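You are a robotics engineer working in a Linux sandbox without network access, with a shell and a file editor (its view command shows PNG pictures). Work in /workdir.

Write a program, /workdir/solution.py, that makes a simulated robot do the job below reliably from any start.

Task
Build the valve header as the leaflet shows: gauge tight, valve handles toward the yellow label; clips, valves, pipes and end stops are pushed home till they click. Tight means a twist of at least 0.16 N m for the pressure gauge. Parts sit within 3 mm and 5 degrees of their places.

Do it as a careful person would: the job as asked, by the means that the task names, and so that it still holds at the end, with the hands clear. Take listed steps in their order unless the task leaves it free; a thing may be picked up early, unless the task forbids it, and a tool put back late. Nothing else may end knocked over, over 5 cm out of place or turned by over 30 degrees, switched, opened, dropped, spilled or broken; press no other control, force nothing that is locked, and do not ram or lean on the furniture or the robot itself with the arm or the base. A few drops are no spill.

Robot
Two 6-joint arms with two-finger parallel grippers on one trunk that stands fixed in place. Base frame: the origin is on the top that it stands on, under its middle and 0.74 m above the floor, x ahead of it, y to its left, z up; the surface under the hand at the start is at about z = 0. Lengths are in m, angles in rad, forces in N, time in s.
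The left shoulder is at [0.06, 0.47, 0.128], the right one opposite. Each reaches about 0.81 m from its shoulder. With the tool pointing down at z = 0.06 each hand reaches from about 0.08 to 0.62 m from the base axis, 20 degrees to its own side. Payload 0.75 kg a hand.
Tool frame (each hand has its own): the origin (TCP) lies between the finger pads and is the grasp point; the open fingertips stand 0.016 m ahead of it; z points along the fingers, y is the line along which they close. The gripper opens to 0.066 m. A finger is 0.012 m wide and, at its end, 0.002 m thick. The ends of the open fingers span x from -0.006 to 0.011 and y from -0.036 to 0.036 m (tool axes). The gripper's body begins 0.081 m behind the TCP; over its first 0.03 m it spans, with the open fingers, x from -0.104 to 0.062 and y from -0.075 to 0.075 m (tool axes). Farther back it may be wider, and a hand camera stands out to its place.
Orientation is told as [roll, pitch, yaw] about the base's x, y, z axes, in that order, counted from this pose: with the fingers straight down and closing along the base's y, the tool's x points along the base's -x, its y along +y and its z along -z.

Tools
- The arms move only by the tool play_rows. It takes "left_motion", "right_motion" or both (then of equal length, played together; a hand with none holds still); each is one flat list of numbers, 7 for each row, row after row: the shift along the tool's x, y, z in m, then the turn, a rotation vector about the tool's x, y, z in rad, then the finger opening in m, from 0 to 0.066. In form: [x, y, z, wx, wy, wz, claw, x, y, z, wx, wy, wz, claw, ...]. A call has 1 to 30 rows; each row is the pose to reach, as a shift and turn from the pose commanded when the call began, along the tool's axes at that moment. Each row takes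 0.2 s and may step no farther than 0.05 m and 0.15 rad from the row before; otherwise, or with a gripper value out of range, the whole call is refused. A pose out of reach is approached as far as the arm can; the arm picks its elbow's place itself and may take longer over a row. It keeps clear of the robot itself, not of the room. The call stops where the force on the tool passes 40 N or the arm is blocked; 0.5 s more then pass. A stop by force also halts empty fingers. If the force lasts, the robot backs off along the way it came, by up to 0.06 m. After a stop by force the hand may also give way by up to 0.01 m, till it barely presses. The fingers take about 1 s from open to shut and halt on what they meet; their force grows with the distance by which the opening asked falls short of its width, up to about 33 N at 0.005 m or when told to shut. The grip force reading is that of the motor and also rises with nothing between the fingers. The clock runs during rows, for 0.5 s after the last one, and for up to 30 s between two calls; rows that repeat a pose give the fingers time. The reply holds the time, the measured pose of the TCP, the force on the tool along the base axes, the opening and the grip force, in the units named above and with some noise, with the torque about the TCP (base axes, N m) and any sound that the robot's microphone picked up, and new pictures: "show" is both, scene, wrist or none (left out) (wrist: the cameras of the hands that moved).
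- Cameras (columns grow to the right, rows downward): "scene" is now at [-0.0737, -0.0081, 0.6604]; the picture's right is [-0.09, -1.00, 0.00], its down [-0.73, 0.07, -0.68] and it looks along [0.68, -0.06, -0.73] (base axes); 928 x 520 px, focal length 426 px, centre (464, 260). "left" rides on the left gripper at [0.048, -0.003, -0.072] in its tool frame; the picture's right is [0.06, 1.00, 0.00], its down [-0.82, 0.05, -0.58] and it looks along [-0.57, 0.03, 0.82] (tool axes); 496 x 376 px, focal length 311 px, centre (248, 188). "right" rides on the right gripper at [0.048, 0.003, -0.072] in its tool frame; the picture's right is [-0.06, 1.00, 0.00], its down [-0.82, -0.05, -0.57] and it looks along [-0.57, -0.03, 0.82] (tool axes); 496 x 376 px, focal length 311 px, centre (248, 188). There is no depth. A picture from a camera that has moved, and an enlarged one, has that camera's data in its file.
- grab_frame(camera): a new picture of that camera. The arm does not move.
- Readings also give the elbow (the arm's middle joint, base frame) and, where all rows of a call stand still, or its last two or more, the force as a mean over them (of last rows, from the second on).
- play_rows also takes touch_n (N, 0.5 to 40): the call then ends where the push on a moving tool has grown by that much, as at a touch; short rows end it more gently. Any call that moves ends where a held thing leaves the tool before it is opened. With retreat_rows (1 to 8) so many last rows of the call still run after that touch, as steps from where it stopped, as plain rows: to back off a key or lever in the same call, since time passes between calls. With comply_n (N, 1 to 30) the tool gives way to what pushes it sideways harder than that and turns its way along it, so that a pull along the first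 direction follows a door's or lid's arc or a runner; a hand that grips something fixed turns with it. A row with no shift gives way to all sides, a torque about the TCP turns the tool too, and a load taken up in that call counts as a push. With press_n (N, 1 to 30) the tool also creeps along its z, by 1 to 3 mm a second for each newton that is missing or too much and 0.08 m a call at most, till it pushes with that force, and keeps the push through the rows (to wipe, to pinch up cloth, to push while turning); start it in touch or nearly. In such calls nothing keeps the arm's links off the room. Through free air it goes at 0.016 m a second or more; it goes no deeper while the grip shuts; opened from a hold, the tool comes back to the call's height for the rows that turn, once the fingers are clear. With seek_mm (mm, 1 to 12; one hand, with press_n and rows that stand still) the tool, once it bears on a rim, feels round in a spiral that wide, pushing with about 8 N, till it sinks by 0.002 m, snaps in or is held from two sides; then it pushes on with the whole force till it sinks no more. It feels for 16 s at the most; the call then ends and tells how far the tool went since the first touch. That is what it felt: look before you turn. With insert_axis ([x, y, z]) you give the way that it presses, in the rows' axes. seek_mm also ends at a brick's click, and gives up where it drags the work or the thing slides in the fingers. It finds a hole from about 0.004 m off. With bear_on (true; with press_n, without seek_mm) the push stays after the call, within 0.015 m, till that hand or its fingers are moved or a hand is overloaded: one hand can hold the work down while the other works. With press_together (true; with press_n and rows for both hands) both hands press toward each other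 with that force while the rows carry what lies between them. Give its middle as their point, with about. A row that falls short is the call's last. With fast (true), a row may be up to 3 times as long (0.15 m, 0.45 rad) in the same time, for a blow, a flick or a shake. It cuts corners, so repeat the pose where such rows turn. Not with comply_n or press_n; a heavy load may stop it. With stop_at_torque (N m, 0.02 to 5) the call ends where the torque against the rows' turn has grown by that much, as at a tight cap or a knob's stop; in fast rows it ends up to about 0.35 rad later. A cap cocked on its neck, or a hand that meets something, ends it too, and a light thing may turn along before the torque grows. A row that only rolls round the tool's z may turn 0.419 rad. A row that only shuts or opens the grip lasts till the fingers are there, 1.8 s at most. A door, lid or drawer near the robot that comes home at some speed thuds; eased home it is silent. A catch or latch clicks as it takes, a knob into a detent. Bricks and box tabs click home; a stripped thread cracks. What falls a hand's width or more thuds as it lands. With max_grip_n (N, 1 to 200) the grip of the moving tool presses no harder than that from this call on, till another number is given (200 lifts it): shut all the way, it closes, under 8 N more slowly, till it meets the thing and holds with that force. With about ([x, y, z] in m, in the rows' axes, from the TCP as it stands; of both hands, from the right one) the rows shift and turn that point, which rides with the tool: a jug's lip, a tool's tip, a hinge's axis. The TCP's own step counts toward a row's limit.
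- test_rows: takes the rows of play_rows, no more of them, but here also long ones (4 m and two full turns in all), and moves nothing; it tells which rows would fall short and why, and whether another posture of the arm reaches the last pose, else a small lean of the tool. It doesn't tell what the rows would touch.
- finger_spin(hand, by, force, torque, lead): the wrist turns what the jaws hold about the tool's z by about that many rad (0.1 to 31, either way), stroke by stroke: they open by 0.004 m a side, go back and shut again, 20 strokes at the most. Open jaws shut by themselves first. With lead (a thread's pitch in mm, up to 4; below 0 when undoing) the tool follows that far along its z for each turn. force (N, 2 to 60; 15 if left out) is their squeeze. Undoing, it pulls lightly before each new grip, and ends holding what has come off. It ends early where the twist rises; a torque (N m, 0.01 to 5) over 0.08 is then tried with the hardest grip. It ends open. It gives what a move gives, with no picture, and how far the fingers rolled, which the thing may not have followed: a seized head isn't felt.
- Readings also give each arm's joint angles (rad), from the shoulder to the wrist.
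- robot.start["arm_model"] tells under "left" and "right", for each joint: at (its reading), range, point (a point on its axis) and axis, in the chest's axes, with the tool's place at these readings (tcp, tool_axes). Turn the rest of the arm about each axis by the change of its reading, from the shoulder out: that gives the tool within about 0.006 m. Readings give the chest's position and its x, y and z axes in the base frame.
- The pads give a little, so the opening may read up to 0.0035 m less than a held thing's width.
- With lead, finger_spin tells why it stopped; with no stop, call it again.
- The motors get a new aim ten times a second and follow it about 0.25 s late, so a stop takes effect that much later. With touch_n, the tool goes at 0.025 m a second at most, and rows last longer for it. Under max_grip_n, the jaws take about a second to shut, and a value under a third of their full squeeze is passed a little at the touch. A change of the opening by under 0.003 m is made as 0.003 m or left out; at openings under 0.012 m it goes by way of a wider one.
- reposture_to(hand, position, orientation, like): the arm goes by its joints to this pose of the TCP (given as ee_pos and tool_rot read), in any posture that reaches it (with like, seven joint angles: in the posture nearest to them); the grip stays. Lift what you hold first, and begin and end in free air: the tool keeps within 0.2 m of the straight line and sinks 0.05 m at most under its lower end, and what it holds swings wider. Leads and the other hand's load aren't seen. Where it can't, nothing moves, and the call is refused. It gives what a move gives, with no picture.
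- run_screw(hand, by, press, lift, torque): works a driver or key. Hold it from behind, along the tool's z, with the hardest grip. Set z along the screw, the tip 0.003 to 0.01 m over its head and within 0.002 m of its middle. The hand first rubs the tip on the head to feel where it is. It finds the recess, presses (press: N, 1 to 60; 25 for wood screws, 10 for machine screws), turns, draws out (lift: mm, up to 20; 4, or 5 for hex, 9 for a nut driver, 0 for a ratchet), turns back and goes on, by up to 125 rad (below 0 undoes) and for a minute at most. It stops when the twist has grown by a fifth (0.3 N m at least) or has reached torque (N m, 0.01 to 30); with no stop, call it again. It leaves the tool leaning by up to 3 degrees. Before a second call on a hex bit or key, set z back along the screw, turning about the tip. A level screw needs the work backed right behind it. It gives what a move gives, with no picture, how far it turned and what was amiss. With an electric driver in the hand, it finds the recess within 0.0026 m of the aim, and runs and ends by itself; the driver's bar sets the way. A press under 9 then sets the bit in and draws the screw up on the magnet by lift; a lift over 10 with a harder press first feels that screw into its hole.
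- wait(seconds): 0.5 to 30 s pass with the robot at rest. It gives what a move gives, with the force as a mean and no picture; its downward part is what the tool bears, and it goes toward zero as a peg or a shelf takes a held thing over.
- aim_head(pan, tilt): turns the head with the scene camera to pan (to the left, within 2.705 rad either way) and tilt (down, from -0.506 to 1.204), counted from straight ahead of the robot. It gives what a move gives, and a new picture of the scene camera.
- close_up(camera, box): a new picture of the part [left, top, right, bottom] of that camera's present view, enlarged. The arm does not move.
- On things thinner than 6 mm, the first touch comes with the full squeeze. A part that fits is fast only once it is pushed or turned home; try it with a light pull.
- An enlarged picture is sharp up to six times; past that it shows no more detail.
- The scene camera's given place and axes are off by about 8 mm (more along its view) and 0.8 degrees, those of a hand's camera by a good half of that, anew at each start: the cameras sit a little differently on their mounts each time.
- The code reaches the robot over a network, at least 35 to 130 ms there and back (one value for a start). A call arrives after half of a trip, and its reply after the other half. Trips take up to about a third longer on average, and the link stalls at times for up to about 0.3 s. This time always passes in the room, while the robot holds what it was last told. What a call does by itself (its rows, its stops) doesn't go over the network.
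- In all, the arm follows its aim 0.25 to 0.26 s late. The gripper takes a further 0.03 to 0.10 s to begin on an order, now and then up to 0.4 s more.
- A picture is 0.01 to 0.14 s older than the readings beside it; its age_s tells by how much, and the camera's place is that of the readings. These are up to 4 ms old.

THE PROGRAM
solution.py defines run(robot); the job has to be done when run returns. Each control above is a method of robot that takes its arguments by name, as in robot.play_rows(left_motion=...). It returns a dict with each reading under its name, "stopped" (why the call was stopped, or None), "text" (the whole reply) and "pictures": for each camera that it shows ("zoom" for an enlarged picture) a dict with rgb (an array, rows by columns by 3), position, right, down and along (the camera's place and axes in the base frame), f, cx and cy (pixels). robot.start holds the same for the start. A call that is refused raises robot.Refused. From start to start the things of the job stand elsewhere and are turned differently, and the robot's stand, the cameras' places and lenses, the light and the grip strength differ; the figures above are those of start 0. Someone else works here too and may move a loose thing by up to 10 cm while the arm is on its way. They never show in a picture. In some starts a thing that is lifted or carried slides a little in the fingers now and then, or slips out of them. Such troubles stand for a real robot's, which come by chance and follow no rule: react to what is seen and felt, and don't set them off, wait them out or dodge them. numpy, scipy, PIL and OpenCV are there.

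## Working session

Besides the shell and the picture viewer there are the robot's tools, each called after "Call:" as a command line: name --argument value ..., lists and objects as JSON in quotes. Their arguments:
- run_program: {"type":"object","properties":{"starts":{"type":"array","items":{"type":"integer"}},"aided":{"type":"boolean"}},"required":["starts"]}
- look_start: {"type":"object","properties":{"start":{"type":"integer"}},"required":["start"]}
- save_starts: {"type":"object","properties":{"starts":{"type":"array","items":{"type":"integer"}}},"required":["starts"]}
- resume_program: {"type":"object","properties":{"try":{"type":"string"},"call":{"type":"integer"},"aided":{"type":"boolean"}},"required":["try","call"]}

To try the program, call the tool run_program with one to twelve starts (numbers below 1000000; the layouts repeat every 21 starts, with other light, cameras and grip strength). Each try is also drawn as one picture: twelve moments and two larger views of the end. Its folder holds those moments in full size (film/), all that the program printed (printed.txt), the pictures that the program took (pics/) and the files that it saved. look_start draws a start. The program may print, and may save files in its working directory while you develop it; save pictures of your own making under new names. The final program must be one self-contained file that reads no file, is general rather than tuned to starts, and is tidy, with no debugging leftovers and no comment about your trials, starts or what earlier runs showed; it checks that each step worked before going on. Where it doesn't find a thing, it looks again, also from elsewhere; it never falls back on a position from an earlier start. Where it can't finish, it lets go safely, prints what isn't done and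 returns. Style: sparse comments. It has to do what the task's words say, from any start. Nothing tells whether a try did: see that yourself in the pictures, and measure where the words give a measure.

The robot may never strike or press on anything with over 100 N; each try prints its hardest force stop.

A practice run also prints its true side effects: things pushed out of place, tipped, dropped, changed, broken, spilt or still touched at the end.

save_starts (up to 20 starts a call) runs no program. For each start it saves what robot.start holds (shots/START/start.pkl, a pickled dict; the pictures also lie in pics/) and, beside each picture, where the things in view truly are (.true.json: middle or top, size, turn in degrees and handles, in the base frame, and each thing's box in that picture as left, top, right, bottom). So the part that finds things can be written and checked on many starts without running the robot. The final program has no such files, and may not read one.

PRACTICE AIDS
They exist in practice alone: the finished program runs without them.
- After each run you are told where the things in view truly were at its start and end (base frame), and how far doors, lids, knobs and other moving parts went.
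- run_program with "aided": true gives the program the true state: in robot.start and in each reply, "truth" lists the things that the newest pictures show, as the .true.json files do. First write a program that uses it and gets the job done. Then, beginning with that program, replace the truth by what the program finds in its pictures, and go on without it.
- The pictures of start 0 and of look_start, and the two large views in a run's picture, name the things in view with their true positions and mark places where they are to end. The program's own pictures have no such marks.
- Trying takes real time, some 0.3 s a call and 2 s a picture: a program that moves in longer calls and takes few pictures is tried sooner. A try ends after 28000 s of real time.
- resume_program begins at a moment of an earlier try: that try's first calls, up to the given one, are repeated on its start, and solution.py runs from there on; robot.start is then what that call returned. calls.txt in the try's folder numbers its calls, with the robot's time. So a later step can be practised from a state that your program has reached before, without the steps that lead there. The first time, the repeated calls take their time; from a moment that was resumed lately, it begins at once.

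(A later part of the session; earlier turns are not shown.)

```bash
cd /workdir; cat src/i_job.py
```

```text
# ---------------------------------------------------------------- the job

ORDER = ['header', 'first clip', 'second clip', 'gauge', 'blue valve', 'white valve', 'red valve',
         'red pipe', 'white pipe', 'blue pipe', 'red stop', 'white stop', 'blue stop']
SEAT = {'header': 43.5, 'clip': 44.5, 'gauge': 18.5, 'valve': 16.5, 'pipe': 43.5, 'stop': 69.5}
SUNK = {'header': 4.5, 'clip': 4.8, 'gauge': 3.3, 'valve': 11., 'pipe': 11., 'stop': 11.}
HOVER, TAPS = 6., 9


class Job:
    def __init__(self, robot):
        self.robot, self.bench = robot, Bench()
        self.hands = [Hand(robot, side) for side in (LEFT, RIGHT)]
        self.hands[0].other, self.hands[1].other = self.hands[::-1]
        self.eyes = Eyes(robot, self.bench, self.hands)
        self.current = None

    def travel(self, hand, T, opening=None):
        q, room = hand.solve(T)
        if room < -.05:
            raise Trouble('out of reach')
        obstacles = self.bench.shape(hand.held) + hand.other.shape()
        hand.follow(route(hand, q, obstacles, hand.width if opening is None else opening), opening)

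    def park(self, hand):
        if not hand.parked():
            self.travel(hand, park_pose(hand.side))

    def prepare(self):
        for hand in self.hands:
            hand.rest_at(inverse(hand.side, park_pose(hand.side))[0])
        self.eyes.find_bench()
        middle = self.bench.mount[:3, 3]
        for hand in self.hands:
            shots, s = [], hand.side
            for at, lean, yaw, opening in (((-60, -120, 200), (0, 0), 0, OPEN), ((-10, -40, 170), (.1, .5), .9, 44),
                                           ((0, -130, 150), (.4, .4), -.3, 28)):
                R = frame([lean[0], lean[1] * s, -1], -heading(yaw * s))
                self.travel(hand, pose(middle + np.array(at) * [1, s, 1], R), opening)
                shots.append((self.robot.grab_frame(camera=hand.name)['pictures'][hand.name], hand.q, hand.width))
            self.eyes.calibrate(hand, shots)
            self.park(hand)

    def goals(self, part):
        bench = self.bench
        if part.kind == 'header':
            return [bench.mount @ pose(SEAT['header'] * Z)]
        if part.kind == 'clip':
            places = [bench.mount @ pose([0, y, SEAT['clip']]) for y in (-SADDLE_Y, SADDLE_Y)]
            return [T for T in places if not any(p.kind == 'clip' and p.home and norm((p.T - T)[:3, 3]) < 20 for p in bench.parts)]
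        header = bench['header'].T
        if part.kind == 'gauge':
            return [header @ pose([0, STUD_Y, SEAT['gauge']])]
        kinds = ['valve', 'pipe', 'stop']
        return [header @ pose([0, SPIGOT_Y[part.colour], sum(SEAT[k] for k in kinds[:kinds.index(part.kind) + 1])])]

    def planner(self, part):
        """The plan for the part that is being fitted; any other is only set aside."""
        if part is self.current:
            goals = self.goals(part)
        else:
            foot = np.r_[part.centre()[:2], apply(part.T, part.skin)[:, 2].min()]
            wanted = foot if self.current is None or self.current.T is None else self.current.centre()
            spots = [spot for spot in free_spots(self.bench, part) if norm(spot - foot) > 70 and norm(spot - wanted) > 130]
            goals = [shifted(part.T, spot - foot) for spot in spots]
        return Planner(self.bench, self.hands, part, goals, [goals[0] @ FLIP] * (part.kind == 'header'))

    def choose(self, part):
        """The plan for the part, or for a loose neighbour without which it is much easier to take."""
        plan = self.planner(part).pick()
        options = [(plan.cost, plan)]
        loose = [p for p in self.bench.parts if p is not part and not p.home and p.T is not None and plan.cost > HARD]
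        apart = lambda p: p.shape.at(p.T).distance(apply(part.T, part.skin)).min()
        for other in sorted(loose, key=apart)[:3]:
            aside, T = self.planner(other).pick(), other.T
            anyway = 90 + apart(other) if apart(other) < 70 else np.inf
            other.T = None
            options.append((REGRIP + aside.cost + min(self.planner(part).pick().cost, anyway), aside))
            other.T = T
        cost, plan = min(options, key=lambda option: option[0])
        if not np.isfinite(cost):
            part.doubt()
            raise Trouble(f'the {part.name} cannot be taken as it lies')
        return plan

    def opening(self, hand, tool, width, part):
        """How wide the fingers can open round a part without touching its neighbours."""
        q = hand.solve(np.array([tool @ pose(-back * Z) for back in (0, 10, 25)]))[0]
        others = self.bench.shape(part)
        choices = np.minimum(width + np.linspace(SPARE, SNUG, 3), OPEN)
        return max(choices, key=lambda w: clearance(others, hand.points(q, w), RADII + WARY, 1).min() + w / 6)

    def take(self, plan):
        hand, part = plan.hand, plan.part
        self.park(hand.other)
        part.failed.append((hand.side, part.T @ plan.grip))
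        self.grasp(hand, part, plan.grip, plan.width, 3.5 if plan.way is None else 6.5)
        return hand

    def drag(self, plan):
        hand = self.take(plan)
        hand.follow(hand.solve(np.array([shifted(hand.pose(), v) for v in plan.way]))[0])
        self.release(hand)
        plan.part.failed = []
        plan.part.forget()
        self.clear()

    def pick(self, plan):
        hand, part = self.take(plan), plan.part
        self.raise_part(hand)
        self.check_hold(hand)
        hand.firm, part.failed, part.used = plan.firm, [], part.used + [(hand.side, plan.grip)]
        return hand

    def sight(self, hand, part, enough):
        """Makes sure, by the hand camera, of how a loose part lies."""
        eyes, view = self.eyes, hand.view(part.centre(), part.radius + 12)
        T = eyes.spot(view, part, eyes.carried(hand), part.T, enough)
        if T is None:
            part.doubt()
            raise Trouble(f'the {part.name} is not to be seen')
        before, part.T = part.T, eyes.ends(view, part, T, eyes.carried(hand))
        if unlike(part, before, part.T) > 1:
            raise Trouble(f'the {part.name} does not lie as thought')

    def grasp(self, hand, part, G, width, over=3.5):
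        self.travel(hand, part.T @ G @ pose(-BACK * Z), self.opening(hand, part.T @ G, width, part))
        for back in (BACK, 22):
            if back < BACK:
                hand.slide(part.T @ G @ pose(-back * Z), 15)
            self.eyes.locate(hand, without=None if part.home else part)
            if not part.home:
                self.sight(hand, part, .75 if back == BACK else .35)
        if hand.reach(part.T @ G, 8, 2) > 5:
            raise Trouble(f'the fingers do not get round the {part.name}')
        hand.jaws(0)
        skew = part.kind == 'clip' and abs(G[1, 1]) > .7
        if not (20 if skew else width) - 3.5 < hand.width + 1.2 < width + over:
            raise Trouble(f'the grip on the {part.name} missed')
        hand.held, hand.grip, hand.span = part, inv(part.T) @ hand.pose(), hand.width
        hand.grip = hand.grip @ pose((inv(hand.grip) @ G)[1, 3] * Y)
        if skew and hand.width < 23:
            hand.grip = turn(swing(hand.grip[:3, 1], G[1, 1] * Y), apply(hand.grip, PAD)) @ hand.grip

    def check_hold(self, hand):
        if hand.width < hand.span - 8:
            hand.lose()
        if hand.held is None:
            raise Trouble('it slipped out of the fingers')
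        self.eyes.check_grip(hand)

    def raise_part(self, hand):
        """Lifts the gripped part; if it stays down, lets go of it and trusts the arm with less."""
        part, T = hand.held, hand.pose()
        hand.load = part.weight
        if not hand.lift(lift_of(part)) and hand.held is not None:
            if part.weight > HEAVY:
                hand.strength = max(535., min(hand.strength, hand.strain(hand.q)) - 10)
            hand.trim[:] = 0
            hand.slide(T, 4)
            self.release(hand)
            raise Trouble('it does not come up')

    def release(self, hand, T=None):
        part = hand.held
        part.T = hand.pose() @ inv(hand.grip) if T is None else T
        hand.held, hand.load = None, 0.
        hand.jaws(self.opening(hand, hand.pose(), hand.width + 1.5, part))
        self.withdraw(hand)

    def withdraw(self, hand):
        """Draws the open fingers back from what lies between them."""
        T = hand.pose()
        back, inward = -T[:3, 2], unit((shoulder(hand.side) - T[:3, 3]) * [1, 1, 0])
        for v in (BACK * back, 35 * back, 30 * back + 15 * inward, 30 * Z, 20 * back):
            if hand.can_slide(shifted(T, v)):
                hand.slide(shifted(T, v), 10)
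                break
        if hand.astray:
            hand.rest_at(hand.q)

    def bring_over(self, hand, T):
        self.travel(hand, T @ hand.grip)
        self.check_hold(hand)
        self.eyes.locate(hand)

    def put_down(self, hand, T):
        if hand.held.foot(T) > RAISED:
            self.enter(hand, T)
            return self.release(hand, T)
        self.bring_over(hand, shifted(T, lift_of(hand.held) * Z))
        hand.slide(shifted(T, 6 * Z) @ hand.grip, 10)
        hand.slide(shifted(T, -3 * Z) @ hand.grip, 1.5, learn=False)
        hand.bear(0)
        self.release(hand)

    def align(self, hand, goal, height):
        """Brings the held part to a height over its goal; returns the tool's pose for the goal."""
        part = hand.held
        want = shifted(goal, height * Z)
        tool = want @ hand.grip
        for _ in range(3):
            hand.slide(tool, 6)
            T, _ = self.eyes.held_pose(hand, want[:3, 3], 150 if part.kind == 'header' else 35)
            if part.round:
                want = pose(want[:3, 3], frame(want[:3, 2], T[:3, 0]))
            v, w = gap(T, want)
            tool = want @ inv(T) @ hand.pose()
            if norm(v[:2]) < 1.3 and abs(v[2]) < 3 and norm(w) < 1.5 * DEG:
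                break
        return shifted(tool, -height * Z)

    def feel(self, hand, tool, missed):
        """Taps the held part on the rim of its seat, each time where the seat most likely is, till it sinks in."""
        part, kind = hand.held, hand.held.kind
        depth, slack = DEPTH[kind], {'header': (1.2, 9, 1), 'clip': (1.4, 1.1, 1)}.get(kind, (1, 1, 1))
        where = lambda: ((hand.pose() - tool) @ inv(hand.grip))[:3, 3]
        spots = np.mgrid[-4:4.1:.4, -4:4.1:.4, :1].reshape(3, -1).T
        fits = lambda at, within: np.exp(-np.sum(((spots - at[..., None, :] * [1, 1, 0]) / within) ** 2, -1))
        odds, drift, top = fits(np.zeros(3), (3, 1.9, 1) if part.round else 2.2), np.zeros(3), depth + 4
        for at in missed:
            odds *= 1 - .5 * fits(at, 1.4 * np.array(slack))
        for _ in range(TAPS // 2 if part.round else TAPS):
            aim = spots[(fits(spots, slack) @ odds).argmax()]
            low = shifted(tool, aim - drift + (depth - 7) * Z)
            hand.tap(low, tool[2, 3] + top, 4.5 * part.round)
            at = where()
            if kind == 'clip' and at[2] > depth - 3:
                hand.wriggle(low, (low @ inv(hand.grip))[:3, 3])
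            if where()[2] < depth - 3:
                return True
            odds *= 1 - .9 * fits(at, slack)
            missed.append(at)
            if kind == 'clip':
                between_ribs = fits(at, (1.6, 99, 1))
                odds *= .2 + (between_ribs if at[2] < depth + 1.5 else 1 - between_ribs)
            drift += np.clip((at - aim) * [.4, .4, 0], -.5, .5)
            top = (hand.pose() - tool)[2, 3] + 3.5

    def sway(self, colour, p):
        """How far the leaning stack of a colour has taken a point aside."""
        for part in self.bench.parts:
            if part.home and part.colour:
                part.T = self.goals(part)[0]
        valve = self.bench[colour + ' valve']
        own = apply(inv(valve.T), p)
        self.eyes.leans()
        return (apply(valve.T, own) - p) * [1, 1, 0]

    def enter(self, hand, goal):
        """Lowers the held part into its seat; returns the tool's pose for the goal."""
        part, missed = hand.held, []
        for _ in range(6 if part.round else 3):
            aside = self.sway(part.colour, goal[:3, 3] + DEPTH[part.kind] * Z) if part.round else 0 * Z
            self.bring_over(hand, shifted(goal, aside + lift_of(part) * Z))
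            tool = self.align(hand, shifted(goal, aside), DEPTH[part.kind] + HOVER)
            height = lambda: (hand.pose() - tool)[2, 3]
            if self.feel(hand, tool, missed):
                hand.slide(shifted(hand.pose(), -(height() + 1) * Z), 2.5, learn=False)
                if height() < SUNK[part.kind]:
                    return shifted(tool, -aside)
            hand.slide(shifted(hand.pose(), (lift_of(part) - height()) * Z), 4)
            if part.round:
                hand.rise(30)
        raise Trouble('it does not go in')

    def push(self, hand, lowest):
        """Pushes down ever harder till something snaps, or till the tool has sunk too far."""
        force = 7.
        for reading in (23, 30, 34, 37, 42, None):
            if 'snap' in hand.heard or hand.pose()[2, 3] < lowest or hand.bear(force) or reading is None:
                break
            force += np.clip((reading - hand.force[2]) / 1.45, 1.5, 10)
        hand.bear(0)
        return 'snap' in hand.heard

    def press(self, part):
        """Presses a part home with the tips of the shut fingers."""
        top = apply(part.T, part.skin)[:, 2].max()
        tip = np.r_[part.T[:2, 3], top]
        turns = [rot(lean * DEG * heading(a)) @ rot(yaw * Z) @ DOWN for lean in (0, 10, 20)
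                 for a in np.arange(0, 2 * PI, PI / 4 if lean else 7) for yaw in np.arange(0, 2 * PI, PI / 6)]
        tools = np.array([pose(tip - R @ TIP, R) for R in turns])
        planner = self.planner(part)
        cost = np.array([planner.rate(h, tools, np.full(len(tools), -SNUG), True, purpose=LIFT) for h in self.hands]) + 8 * (1 + tools[:, 2, 2])
        if not np.isfinite(cost.min()):
            return False
        h, i = np.unravel_index(cost.argmin(), cost.shape)
        hand, tool = self.hands[h], tools[i]
        hand.heard = ''
        self.park(hand.other)
        self.travel(hand, shifted(tool, 22 * Z), 0)
        self.eyes.locate(hand)
        hand.reach(shifted(tool, 5 * Z), 5)
        hand.slide(shifted(tool, -5 * Z), 1.5, learn=False)
        part.home = self.push(hand, tool[2, 3] - 16)
        self.withdraw(hand)
        return part.home

    def screw(self, part):
        """Turns the gauge tight in half turns, holding it from above by its faces or by its rim."""
        planner, pinches, options = self.planner(part), ((22.5, 42, 1), (50, 45, 0)), []
        for hand, lean, side, (width, z, along) in itertools.product(self.hands, (0, 3, 6, 9), (-1, 1), pinches):
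            pinch = apply(part.T, [.8, 0, z])
            outward = unit((pinch - shoulder(hand.side)) * [1, 1, 0])
            R = frame(np.tan(lean * DEG) * outward - Z, side * part.T[:3, along])
            tool = pose(pinch - R[:, 2] * PAD[2], R)
            q, room = hand.solve(np.array([tool @ turn(a * Z) for a in np.linspace(0, PI, 9)]))
            if room.min() > .1 and np.abs(np.diff(q, axis=0)).max() < 1:
                cost = planner.rate(hand, tool[None], np.array([OPEN]), True, purpose=LIFT)[0]
                options.append((cost + lean / 2 + width / 10, hand, tool, width))
        cost, hand, tool, width = min(options, key=lambda o: o[0], default=(np.inf,) * 4)
        if not np.isfinite(cost):
            raise Trouble('no grip to turn it with')
        self.park(hand.other)
        self.grasp(hand, part, inv(part.T) @ tool, width)
        hand.held = None
        strokes, tight = hand.wind()
        # a thread that took late leaves the dial askew
        for _ in range(2):
            if tight and np.cos(sum(strokes) - WRIST_LAG) < np.cos(4 * DEG):
                hand.unwind(strokes)
                strokes, tight = hand.wind()
        part.T = part.T @ turn(-sum(strokes) * Z) @ pose(-4.5 * tight * Z)
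        part.home = tight
        hand.jaws(OPEN)
        self.withdraw(hand)
        return tight

    def fit_part(self, hand, goal):
        part = hand.held
        hand.heard, hand.firm = '', False
        tool = self.enter(hand, goal)
        part.home = part.kind not in ('header', 'gauge') and self.push(hand, tool[2, 3] - 4)
        part.set_in = 0 if part.home else 4 if part.kind == 'gauge' else 2
        if part.round:
            self.centre(hand, tool)
        self.release(hand, goal)

    def centre(self, hand, tool):
        """Takes the tool sideways over a pose, and with it the stack that it holds."""
        for _ in range(2):
            v = (tool - hand.pose())[:3, 3] * [1, 1, 0]
            if norm(v) > .8:
                hand.slide(shifted(hand.pose(), v), .7, learn=False)

    def upright(self, stop):
        """Whether a finished stack stands straight; if not, it is set right by its end stop."""
        goal = self.goals(stop)[0]
        if norm(self.sway(stop.colour, stop.centre(goal))) < 2.2:
            return True
        hand = self.take_fitted(stop)
        self.centre(hand, pose(goal[:3, 3], stop.T[:3, :3]) @ hand.grip)
        self.release(hand, goal)
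        self.park(hand)

    def square(self, valve):
        """Whether a fitted valve's handle faces the label; if not, the valve is turned on its spigot."""
        goal, hand = self.goals(valve)[0], self.overlook(valve.centre(), 140)
        self.eyes.facing(hand, valve)
        off = gap(valve.T, goal)[1]
        if norm(off) < 3 * DEG:
            return True
        hand = self.take_fitted(valve)
        hand.slide(turn(off, goal[:3, 3]) @ hand.pose(), 3, learn=False)
        self.release(hand, goal)

    def take_fitted(self, part):
        plan = self.planner(part).pick()
        if not np.isfinite(plan.cost):
            raise Trouble('there is no room to take hold of it')
        return self.take(plan)

    def fasten(self, part):
        """Works on a part that sits in its place but is not fast yet; in the end it is taken out again."""
        part.set_in -= 1
        for hand in self.hands:
            self.park(hand)
        if not self.eyes.seated(part):
            part.set_in = 0
            raise Trouble('it does not sit in its place')
        part.home = part.kind == 'header' or (self.screw if part.kind == 'gauge' else self.press)(part)
        if not part.home:
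            if not part.set_in and part.kind == 'valve':
                part.T, part.lead = part.T @ UPEND['valve'], 0.
            raise Trouble('it is not fast')

    def advance(self, part):
        """Takes the part one step on: to its place, or to where it can be taken anew."""
        hand = next((h for h in self.hands if h.held is not None), None)
        if hand is None:
            if part.T is None:
                self.search(part)
            if part.set_in and part.foot(part.T) > RAISED:
                return self.fasten(part)
            part.set_in = 0
            plan = self.choose(part)
            if plan.way is not None:
                return self.drag(plan)
            hand = self.pick(plan)
        T, twin, final = self.planner(hand.held).put(hand, hand.firm)
        hand.grip = twin @ hand.grip
        (self.fit_part if final and hand.held is part else self.put_down)(hand, T)

    def overlook(self, p, height=240):
        """Brings a hand camera as straight over a point as it will go."""
        hand = self.hands[int(p[1] < 0)]
        self.park(hand.other)
        aside = np.c_[RNG.normal(size=(600, 2)) * 110, RNG.uniform(height, height + 90, 600)]
        tools = np.array([pose(p + v, frame(-v, RNG.normal(size=3))) for v in aside]) @ inv(hand.lens)
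        q, room = hand.solve(tools)
        free = (room > .2) & (clearance(self.bench.shape(), hand.points(q, OPEN), RADII + WARY) > 20)
        cost = np.linalg.norm(aside[:, :2], axis=1) + 30 * np.abs(q - hand.q).max(1)
        self.travel(hand, tools[np.where(free, cost, np.inf).argmin()], OPEN)
        return hand

    def search(self, part):
        """Looks for a part that the head does not see with the hand cameras."""
        places = [np.array([x, side * y, 20.]) for side in (1, -1) for y in (130, 390) for x in (580, 380)]
        for p in [part.centre(T) for T in part.hints] + places:
            hand = self.overlook(p)
            self.eyes.inspect(part, self.eyes.scan([self.eyes.locate(hand)], part, self.eyes.carried(hand)), hand)
            if part.T is not None:
                return
        part.missed = []
        raise Trouble(f'the {part.name} is not to be found')

    def clear(self):
        """Takes the empty hands out of the way and looks at the bench."""
        for hand in self.hands:
            if hand.held is None:
                self.park(hand)
        self.eyes.survey()

    def recover(self):
        for hand in self.hands:
            if hand.width < hand.span - 8:
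                hand.lose()
            if hand.held is not None and not hand.load:
                self.release(hand)
            if hand.held is not None:
                try:
                    return hand.rise(25 if hand.pose()[2, 3] < 250 else 2)
                except Trouble:
                    hand.held and self.release(hand)
            if hand.astray or clearance(self.bench.shape(), hand.points(hand.q[None], hand.width), RADII)[0] < 12:
                hand.jaws(hand.width + SPARE)
                self.withdraw(hand)
        self.clear()

    def install(self, part):
        if not part.home:
            self.advance(part)
        if part.home:
            self.clear()
        return part.home

    def persist(self, step, name, times):
        """Repeats a step on a part till it is done, and sets things in order after each fault."""
        self.current, fault = self.bench[name], False
        for _ in range(times):
            try:
                if fault:
                    fault = False
                    self.recover()
                if step(self.current):
                    return
            except Exception as why:
                print(f'{name}: {why}')
                fault = True
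        raise Trouble(f'the {name} is not in its place')

    def give_up(self):
        """Sets down whatever is held and takes the hands away."""
        self.current = None
        for hand in self.hands:
            try:
                if hand.held is not None:
                    T, twin, _ = self.planner(hand.held).put(hand, True)
                    hand.grip = twin @ hand.grip
                    self.put_down(hand, T)
                self.park(hand)
            except (Trouble, self.robot.Refused) as why:
                print(f'{hand.name} hand: {why}')


def run(robot):
    job = Job(robot)
    try:
        job.prepare()
        for name in ORDER:
            job.persist(job.install, name, 20)
            if 'valve' in name:
                job.persist(job.square, name, 6)
        for name in ORDER[-3:]:
            job.persist(job.upright, name, 4)
        print('The valve header is built.')
    except (Trouble, robot.Refused) as why:
        job.give_up()
        print(f'Not done: {why}. Not fitted:', ', '.join(name for name in ORDER if not job.bench[name].home) or 'nothing')
```

```bash
cd /workdir; cat src/c_vision.py; cat src/d_arm.py; cat /tmp/t.py
```

```text
# ---------------------------------------------------------------- pictures

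def ramp(v, lo, hi):
    return np.clip((v - lo) / (hi - lo), 0, 1)


def exposure(rgb):
    """How bright the plywood and the table top are in a picture; where the plywood glares, its blue tells."""
    r, g, b = rgb[::4, ::4].reshape(-1, 3).T + .005
    wood = (np.abs(g / r - .88) < .05) & (np.abs(b / r - .68) < .1) & (r > .3)
    glare = (r > .99) & (g > .9) & (np.abs(b / g - .82) < .09)
    table = (g / r > 1.05) & (g / r < 1.3) & (np.abs(b / g - 1) < .07) & (g > .3)
    levels = np.r_[g[wood & ~glare], b[glare] / .773, g[table] / .92]
    return np.percentile(levels, 60) if len(levels) > .04 * len(g) else .72


def stuff_maps(rgb):
    """How much each pixel looks like each material, from 0 to 1."""
    rgb = cv2.GaussianBlur(rgb, (0, 0), .8)
    h, s, v = cv2.split(cv2.cvtColor(rgb, cv2.COLOR_RGB2HSV))
    r, g, b = cv2.split(cv2.GaussianBlur(rgb, (0, 0), 1.) + .02)
    h = np.where(h > 300, h - 360, h)
    lit, dull = ramp(v * s, .03, .09), ramp(v * s, .16, .09)
    level = float(exposure(rgb))
    shade, tint = v / level, min(1 - .773 * level, .32)
    green, cool = np.clip(np.log(g * g / r / b) / 2, .005, .06), np.log(b / r)
    return {
        RED: ramp(s, .45, .62) * ramp(h, 16, 9) * ramp(h, -40, -25) * lit,
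        BLUE: ramp(s, .35, .52) * ramp(h, 195, 205) * ramp(h, 260, 245) * lit,
        WHITE: ramp(s / tint, .78, .44) * ramp(v, .38, .65) * ramp(r / g, .92, .98),
        BRASS: np.maximum(ramp(s, .54, .7) * ramp(h, 27, 33) * (1 - dull), ramp(v, .88, .95) * ramp(h, 43, 47) * ramp(s, .25, .36)) * ramp(h, 68, 58),
        COPPER: ramp(s, .54, .7) * ramp(h, 8, 14) * ramp(h, 33, 27) * (1 - dull),
        BLACK: ramp(shade, .55, .32) * dull,
        GREY: ramp(shade + 7.5 * (green - .035) + .3 * ramp(cool, .02, -.1), .85, .62) * dull * ramp(v, .97, .87),
    }


def sample(image, uv):
    uv = uv.astype(np.float32)
    return cv2.remap(image, uv[..., 0], uv[..., 1], cv2.INTER_LINEAR, borderMode=cv2.BORDER_REPLICATE)


def white_balance(rgb):
    """Gains that make the palest things about white, and then give the board's plywood its usual tint."""
    c = rgb[::3, ::3].reshape(-1, 3) + 1e-3
    gain = np.array([1, 1, .95]) / np.median(c[c.min(1) >= np.percentile(c.min(1), 90)], 0)
    r, g, b = (c * gain).T
    g, b = g / r, b / r
    wood = (r > .4) & (c.max(1) < 250) & (b > .5) & (b < .86) & (g < 1.03) & (g / b > 1.15) & (g / b < 1.45)
    if wood.mean() > .02:
        gain *= [1, .88 / np.median(g[wood]), .68 / np.median(b[wood])]
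    return gain / gain.min()


class View:
    """A picture with its camera; T is the camera's pose in the frame that is fitted in."""

    def __init__(self, picture, gain=1.):
        self.raw = picture['rgb']
        self.rgb = np.minimum(self.raw * (gain / 255.), 1).astype(np.float32)
        self.f = picture['f']
        self.centre = np.array([picture['cx'], picture['cy']]) - .5
        self.size = np.array(self.rgb.shape[1::-1])
        self.told = pose(np.array(picture['position']) * 1e3, frame(picture['along'], picture['right']))
        self.T = self.told
        self.stuff = stuff_maps(self.rgb)
        self.smooth = cv2.GaussianBlur(np.sqrt(self.rgb + .02), (0, 0), .9)
        gx, gy = (cv2.Sobel(self.smooth, -1, a, 1 - a, scale=1 / 8) for a in (1, 0))
        xx, yy, xy = ((a * b).sum(-1) for a, b in ((gx, gx), (gy, gy), (gx, gy)))
        self.lines = np.dstack([xx - yy, 2 * xy]) / (xx + yy + 4e-4)[..., None]
        self.fields = {}

    @property
    def eye(self):
        return self.T[:3, 3]

    def project(self, P):
        L = (P - self.eye) @ self.T[:3, :3]
        return self.centre + self.f * L[..., :2] / np.maximum(L[..., 2:], 1)

    def depth(self, P):
        return (P - self.eye) @ self.T[:3, 2]

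    def rays(self, uv):
        d = (np.asarray(uv, float) - self.centre) / self.f
        return d @ self.T[:3, :2].T + self.T[:3, 2]

    def on_level(self, uv, z):
        d = self.rays(uv)
        return self.eye + d * (z - self.eye[2]) / d[..., 2:]

    def inside(self, uv, margin=3):
        return ((uv > margin) & (uv < self.size - 1 - margin)).all(-1)

    def paint(self, shape, scale):
        """The pixels that a shape covers, in the picture shrunk by scale."""
        mask = np.zeros(np.round(self.size[::-1] / scale).astype(int), np.uint8)
        for P in shape.hulls():
            if self.depth(P).min() > 5:
                uv = np.clip((self.project(P) + .5) / scale - .5, -1e4, 1e4)
                cv2.fillConvexPoly(mask, cv2.convexHull(np.round(uv * 4).astype(np.int32)), 1, shift=2)
        return mask

    def field(self, stuff, blur, uv):
        """Slope of a material's map, or doubled edge direction, about 1 on a clean edge."""
        k = 1 if blur < 3 else 2 if blur < 6 else 4
        if (stuff, blur) not in self.fields:
            m = self.lines if stuff is None else self.stuff[stuff]
            m = cv2.GaussianBlur(cv2.resize(m, None, fx=1 / k, fy=1 / k, interpolation=cv2.INTER_AREA), (0, 0), blur / k)
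            if stuff is not None:
                m = np.dstack([cv2.Sobel(m, -1, a, 1 - a) for a in (1, 0)])
            self.fields[stuff, blur] = m * np.float32(.5 + blur / 2 if stuff is None else (blur + .3) * 2.5 / 8 / k)
        return sample(self.fields[stuff, blur], (uv + .5) / k - .5)


class Edges:
    """The visible edge points of a shape in a view, with the material on either side."""

    def __init__(self, view, shape, others=None, most=500):
        self.view = view
        k, u, d = shape.outline(view.eye)
        P = shape.points(k, u)
        keep = np.flatnonzero(view.inside(view.project(P)) & (view.depth(P) > 15))
        keep = keep[shape.cast(view.eye, P[keep], .08)[1] > 1 - .4 / view.depth(P[keep])]
        if len(keep) > 1.5 * most:
            keep = keep[np.linspace(0, len(keep) - 1, int(1.5 * most)).astype(int)]
        k, u, d, P = k[keep], u[keep], d[keep], P[keep]
        uv, z = view.project(P), view.depth(P)
        t = view.project(P + .1 * np.einsum('nij,nj->ni', shape.R[k], d)) - uv
        n = unit(np.c_[-t[:, 1], t[:, 0]])
        good = np.linalg.norm(t, axis=1) * z / view.f > .02
        whole = shape + others
        sides = []
        for s in (-1, 1):
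            first, far = whole.cast(view.eye, view.eye + view.rays(uv + 2 * s * n) * z[:, None])
            sides.append(np.where(np.isfinite(far), whole.stuff[first], -1))
            good &= ~((first >= len(shape.kind)) & (far < 1 - 6 / z))
        self.k, self.u, self.P, self.uv, self.z, self.n = (a[good] for a in (k, u, P, uv, z, n))
        self.behind, self.ahead = sides[0][good], sides[1][good]
        self.border = self.behind != self.ahead
        self.count = len(self.P)

    def slope(self, about):
        """Pixel shift of each point for a shift and a turn of the shape about a point."""
        R = self.view.T[:3, :3]
        xy = (self.uv - self.view.centre) / self.view.f
        J = (R.T[None, :2] - xy[..., None] * R[:, 2]) * (self.view.f / self.z)[:, None, None]
        return np.concatenate([J, np.cross((self.P - about)[:, None], J)], -1)

    def support(self, uv, blur, pick=slice(None)):
        """How well the picture shows these edges at the places uv (points by tries by 2)."""
        n, behind, ahead = self.n[pick], self.behind[pick], self.ahead[pick]
        n = n.astype(np.float32)[:, None]
        e = self.view.field(None, blur, uv)
        plain = e[..., 0] * (n[..., 0] ** 2 - n[..., 1] ** 2) + e[..., 1] * 2 * n[..., 0] * n[..., 1]
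        out = .4 * np.clip(plain, -.3, 1)
        signed, count = np.zeros_like(out), np.zeros((len(out), 1), np.float32)
        for stuff in self.view.stuff:
            sign = (ahead == stuff).astype(np.float32) - (behind == stuff)
            i = np.flatnonzero(sign)
            if len(i):
                g = self.view.field(stuff, blur, uv[i])
                signed[i] += sign[i, None] * (g[..., 0] * n[i, :, 0] + g[..., 1] * n[i, :, 1])
                count[i] += 1
        return out + .6 * np.clip(signed / np.sqrt(np.maximum(count, 1)), -.5, 1)

    def measure(self, reach):
        """Offset along the normal to the likeliest edge near each point, and its weight."""
        steps = np.arange(-np.ceil(reach) - 1, np.ceil(reach) + 1.1, .5)
        uv = self.uv[:, None] + steps[:, None] * self.n[:, None]
        colour = sample(self.view.smooth, uv)
        g = np.linalg.norm(colour[:, 2:] - colour[:, :-2], axis=-1)
        fit = np.maximum(self.support(uv[:, 2:-2], 1.5), 0)
        mid = g[:, 1:-1]
        merit = fit * mid / (mid + .02) * ((mid >= g[:, 2:]) & (mid >= g[:, :-2]))
        i = (merit * np.exp(-(steps[2:-2] / reach) ** 2)).argmax(1)
        j = np.arange(self.count)
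        a, b, c = g[j, i], g[j, i + 1], g[j, i + 2]
        return steps[i + 2] + .25 * np.clip((c - a) / (2 * b - a - c + 1e-9), -1, 1), merit[j, i]


def leeway(shift, spin, axes=np.eye(3)):
    """Six columns that span the likely shifts (mm) and turns (degrees) along the given axes."""
    S = np.zeros((6, 6))
    S[:3, :3] = axes[:3, :3] * shift
    S[3:, 3:] = axes[:3, :3] * spin * DEG
    return S


def moved_cov(cov, by):
    """A covariance of shift and turn, told for a point that lies by so much from the present one."""
    A = np.eye(6)
    A[:3, 3:] = np.cross(np.eye(3), by).T
    return A @ cov @ A.T


class Fit:
    """Pose of a shape from its edges in one or more views, starting from a guess T and a leeway."""

    def __init__(self, views, shape, T, S, others=None, about=(0, 0, 0), search=True, tries=500):
        self.views, self.shape, self.others, self.S = views, shape, others, S
        self.start, self.about = T, apply(T, about)
        self.x = np.zeros(6)
        self.score, self.count, self.explained, self.cov = 0., 0, 0., S @ S.T
        if search:
            self.search(tries)
        self.refine((5, 3, 2, 1.5) if search else (7, 4, 2.5, 1.5))

    @property
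    def T(self):
        m = self.S @ self.x
        return shifted(turn(m[3:], self.about), m[:3]) @ self.start

    def edges(self, most=500):
        shape = self.shape.at(self.T)
        found = [Edges(v, shape, self.others, most) for v in self.views]
        pivot = self.about + (self.S @ self.x)[:3]
        return [(e, e.slope(pivot) @ self.S) for e in found if e.count]

    def search(self, tries):
        swarm, shrink = None, 1.
        for blur in (12, 6, 6, 3, 3, 1.5):
            seen = self.edges(130)
            if not seen:
                return
            J = np.concatenate([j for _, j in seen])
            size = np.sqrt((J ** 2).sum(1).mean(0)) + 1e-6
            if swarm is None:
                if blur > 3 and size.max() < 1.2 * blur:
                    continue
                swarm = RNG.normal(size=(3 * tries, 6))
            else:
                jitter = RNG.normal(size=(tries, 6)) * np.minimum(.7 * blur / size, shrink)
                jitter[:len(swarm)] = 0
                swarm = np.resize(swarm, (tries, 6)) + jitter
            shrink *= .7
            score = 0
            for e, j in seen:
                uv = e.uv[:, None] + (j @ (swarm - self.x).T).transpose(0, 2, 1)
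                score = score + e.support(uv, blur).sum(0)
            score = score / len(J) - .004 * (swarm ** 2).sum(1)
            swarm = swarm[np.argsort(-score)[:tries // 12]]
            self.x = swarm[0].copy()

    def refine(self, reaches):
        for reach in reaches:
            seen = self.edges()
            if not seen:
                self.score, self.count, self.explained = 0., 0, 0.
                return
            J = np.concatenate([np.einsum('ni,nij->nj', e.n, j) for e, j in seen])
            off, merit = (np.concatenate(a) for a in zip(*(e.measure(reach) for e, _ in seen)))
            step = np.zeros(6)
            for _ in range(5):
                miss = off - J @ step
                w = merit / (1 + (miss / (reach / 2.5)) ** 2) ** 2 * min(1, 150 / len(J))
                H = J.T @ (w[:, None] * J) + np.eye(6)
                step = np.linalg.solve(H, J.T @ (w * off) - self.x)
            self.x = self.x + step
        hit = merit * np.exp(-(miss / 1.5) ** 2)
        border = np.concatenate([e.border for e, _ in seen])
        self.count = int(border.sum())
        self.score = float(hit.sum() / (self.count + .4 * (len(J) - self.count) + 10))
        self.cov = self.S @ np.linalg.inv(H) @ self.S.T
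        crowd = np.concatenate([np.exp(-cdist(e.uv, e.uv, 'sqeuclidean') / 100).sum(1) for e, _ in seen])
        self.explained = float(((hit - .08) / crowd).sum())


# ---------------------------------------------------------------- arm model

LEFT, RIGHT = -1, 1
BENT = 1.02
LOW = np.array([-3., -1.78, .26, -3., .22, -3.])
HIGH = np.array([3., 1.19, 3.1, 3., 2.1, 3.])
FLANGE = np.array([[0, 0, 1.], [0, 1, 0], [-1, 0, 0]])
DOWN = np.diag([-1., 1, -1])
UPPER, FORE, TOOL = np.array([60., 0, 300]), 300., 199.7
OPEN = 66.


def shoulder(side):
    return np.array([60., -470 * side, 128])


def stretch(side, p):
    return np.linalg.norm((p - shoulder(side))[..., :2], axis=-1)


def spin(axis, a):
    R = np.zeros(np.shape(a) + (3, 3))
    i, j = (axis + 1) % 3, (axis + 2) % 3
    R[..., axis, axis] = 1
    R[..., i, i] = R[..., j, j] = np.cos(a)
    R[..., j, i], R[..., i, j] = np.sin(a), -np.sin(a)
    return R


def links(side, q):
    """Tool pose, wrist and elbow for joint angles (one set or many)."""
    q = np.moveaxis(q, -1, 0)
    A = spin(2, side * q[0]) @ spin(1, q[1])
    B = A @ spin(1, q[2] - PI / 2)
    C = B @ spin(0, side * q[3]) @ spin(1, q[4]) @ spin(0, side * q[5])
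    elbow = shoulder(side) + A @ UPPER
    wrist = elbow + B[..., 0] * FORE
    T = np.zeros(C.shape[:-2] + (4, 4))
    T[..., :3, :3], T[..., :3, 3], T[..., 3, 3] = C @ FLANGE, wrist + C[..., 0] * TOOL, 1
    return T, wrist, elbow


def forward(side, q):
    return links(side, q)[0]


def inverse(side, T):
    """Joint angles for tool poses, and by how much the stretched arm falls short."""
    C = T[..., :3, :3] @ FLANGE.T
    w = T[..., :3, 3] - C[..., 0] * TOOL - shoulder(side)
    a, r = np.arctan2(w[..., 1], w[..., 0]), np.hypot(w[..., 0], w[..., 1])
    d, upper = np.hypot(r, w[..., 2]), norm(UPPER)
    up = np.arctan2(w[..., 2], r) + np.arccos(np.clip((upper ** 2 + d ** 2 - FORE ** 2) / (2 * upper * d), -1, 1))
    rise = np.arctan2(w[..., 2] - upper * np.sin(up), r - upper * np.cos(up))
    q1 = PI / 2 - up - np.arctan2(UPPER[0], UPPER[2])
    M = np.swapaxes(spin(2, a) @ spin(1, -rise), -1, -2) @ C
    q = np.stack([side * a, q1, PI / 2 - q1 - rise, side * np.arctan2(M[..., 1, 0], -M[..., 2, 0]),
                  np.arccos(np.clip(M[..., 0, 0], -1, 1)), side * np.arctan2(M[..., 0, 1], M[..., 0, 2])], -1)
    return q, np.maximum(d - upper - FORE, 0)


def jacobian(side, q):
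    T = forward(side, q + 1e-5 * np.eye(7, 6, -1))
    return np.array([np.r_[gap(T[0], t)] for t in T[1:]]).T * 1e5


def lens(side):
    """The hand camera's stated pose in the tool's axes."""
    return pose([48, 3 * side, -72], frame([-.5749, -.0343 * side, .8175], [-.0598 * side, .9982, 0]))


def finger_shape(opening, filled=True):
    s = []
    for a in (-1, 1):
        y = a * opening / 2
        s += [box((-1.9, 7.8), (y, y + 1.37 * a), (12, 15), BLACK),
              slab([-1.9, y, 15], [-21.2, y + 5.4 * a, -38.5], X, 6, (0, -1.2 * a), BLACK),
              slab([7.8, y + 1.37 * a, 15], [16.4, y + 21.2 * a, -28.5], -X, 6, (0, -1.2 * a), BLACK)]
        if filled:
            for b in (6, 14, 24, 36, 50, 66):
                span = (y + a * (.1 * b + 1), y + a * min(1 + .45 * b, 25))
                s.append(box((max(-1 - .36 * b, -25), 7 + .25 * b), span, (15 - b, 7 - 1.15 * b), BLACK))
    return Shape(s)


GRIPPER = Shape([box(20, 75, (-101, -81), BLACK), box((-40, 25), 22, (-135, -101), BLACK), box((44, 60), 8, (-88, -73), BLACK),
                 box((-115, -40), 21, (-130, -90), BLACK), box(25, 30, (-210, -135), BLACK)])


def hand_balls():
    """Balls that fill the hand: place in the tool's axes, share of the opening along y, radius."""
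    out = []
    for s, b in itertools.product((-1, 1), (1, 5, 10, 16, 23, 31, 41, 53, 67, 82)):
        inner, outer = .08 * b, min(1.6 + .45 * b, 26)
        r = (outer - inner) / 2
        for x in np.linspace(max(-2 - .36 * b, -27) + .8 * r, min(8 + .25 * b, 27) - .8 * r, 3):
            out.append((x, s * (inner + r), 15.5 - b, s / 2, r))
    out += [(x, y, -91, 0, 15) for x in (-11, 11) for y in np.linspace(-66, 66, 7)]
    out += [(x, 0, z, 0, r) for x, z, r in ((52, -79, 13), (36, -88, 11), (5, -116, 28), (-25, -116, 28), (-60, -112, 24),
                                            (-93, -108, 30), (0, -148, 34), (0, -175, 36), (0, -200, 44))]
    return np.array(out)


HAND = hand_balls()
RADII = np.r_[HAND[:, 4], [46, 40, 36, 36, 36, 40, 52], [34, 25, 25, 25, 40]]
WARY = np.r_[np.clip((15 - HAND[:, 2]) / 16, 0, 8), [10] * 12]


def hand_points(T, opening):
    P = HAND[:, :3] + np.multiply.outer(opening, np.outer(HAND[:, 3], Y))
    return P @ np.swapaxes(T[..., :3, :3], -1, -2) + T[..., None, :3, 3]


def arm_points(side, q, opening):
    T, wrist, elbow = links(side, q)
    fore = [wrist + (elbow - wrist) * s for s in np.linspace(1 / 7, 1, 7)]
    along = (spin(2, side * q[..., 0]) @ spin(1, q[..., 1]))[..., 2]
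    upper = [shoulder(side) + along * s for s in (90, 135, 180, 225, 280)]
    return np.concatenate([hand_points(T, opening), np.stack(fore + upper, -2)], -2)
exec(open('/workdir/dev/rep.py').read())
out=[]
for f in sorted(glob.glob('shots/*/start.pkl'),key=lambda f:int(f.split('/')[1])):
    r=pickle.load(open(f,'rb'))
    for s in (-1,1):
        p=r['pictures'][NAME[s]]; told=pose(np.array(p['position'])*1e3,frame(p['along'],p['right']))
        v,w=gap(lens(s),inv(readT(r,s))@told); out.append((int(f.split('/')[1]),s,*v,*w/DEG,p['f'],p['cx'],p['cy']))
o=np.array(out); print(o[:,2:].std(0),np.abs(o[:,2:]).max(0)); print(o[np.abs(o[:,2:5]).max(1)>1.5])
```

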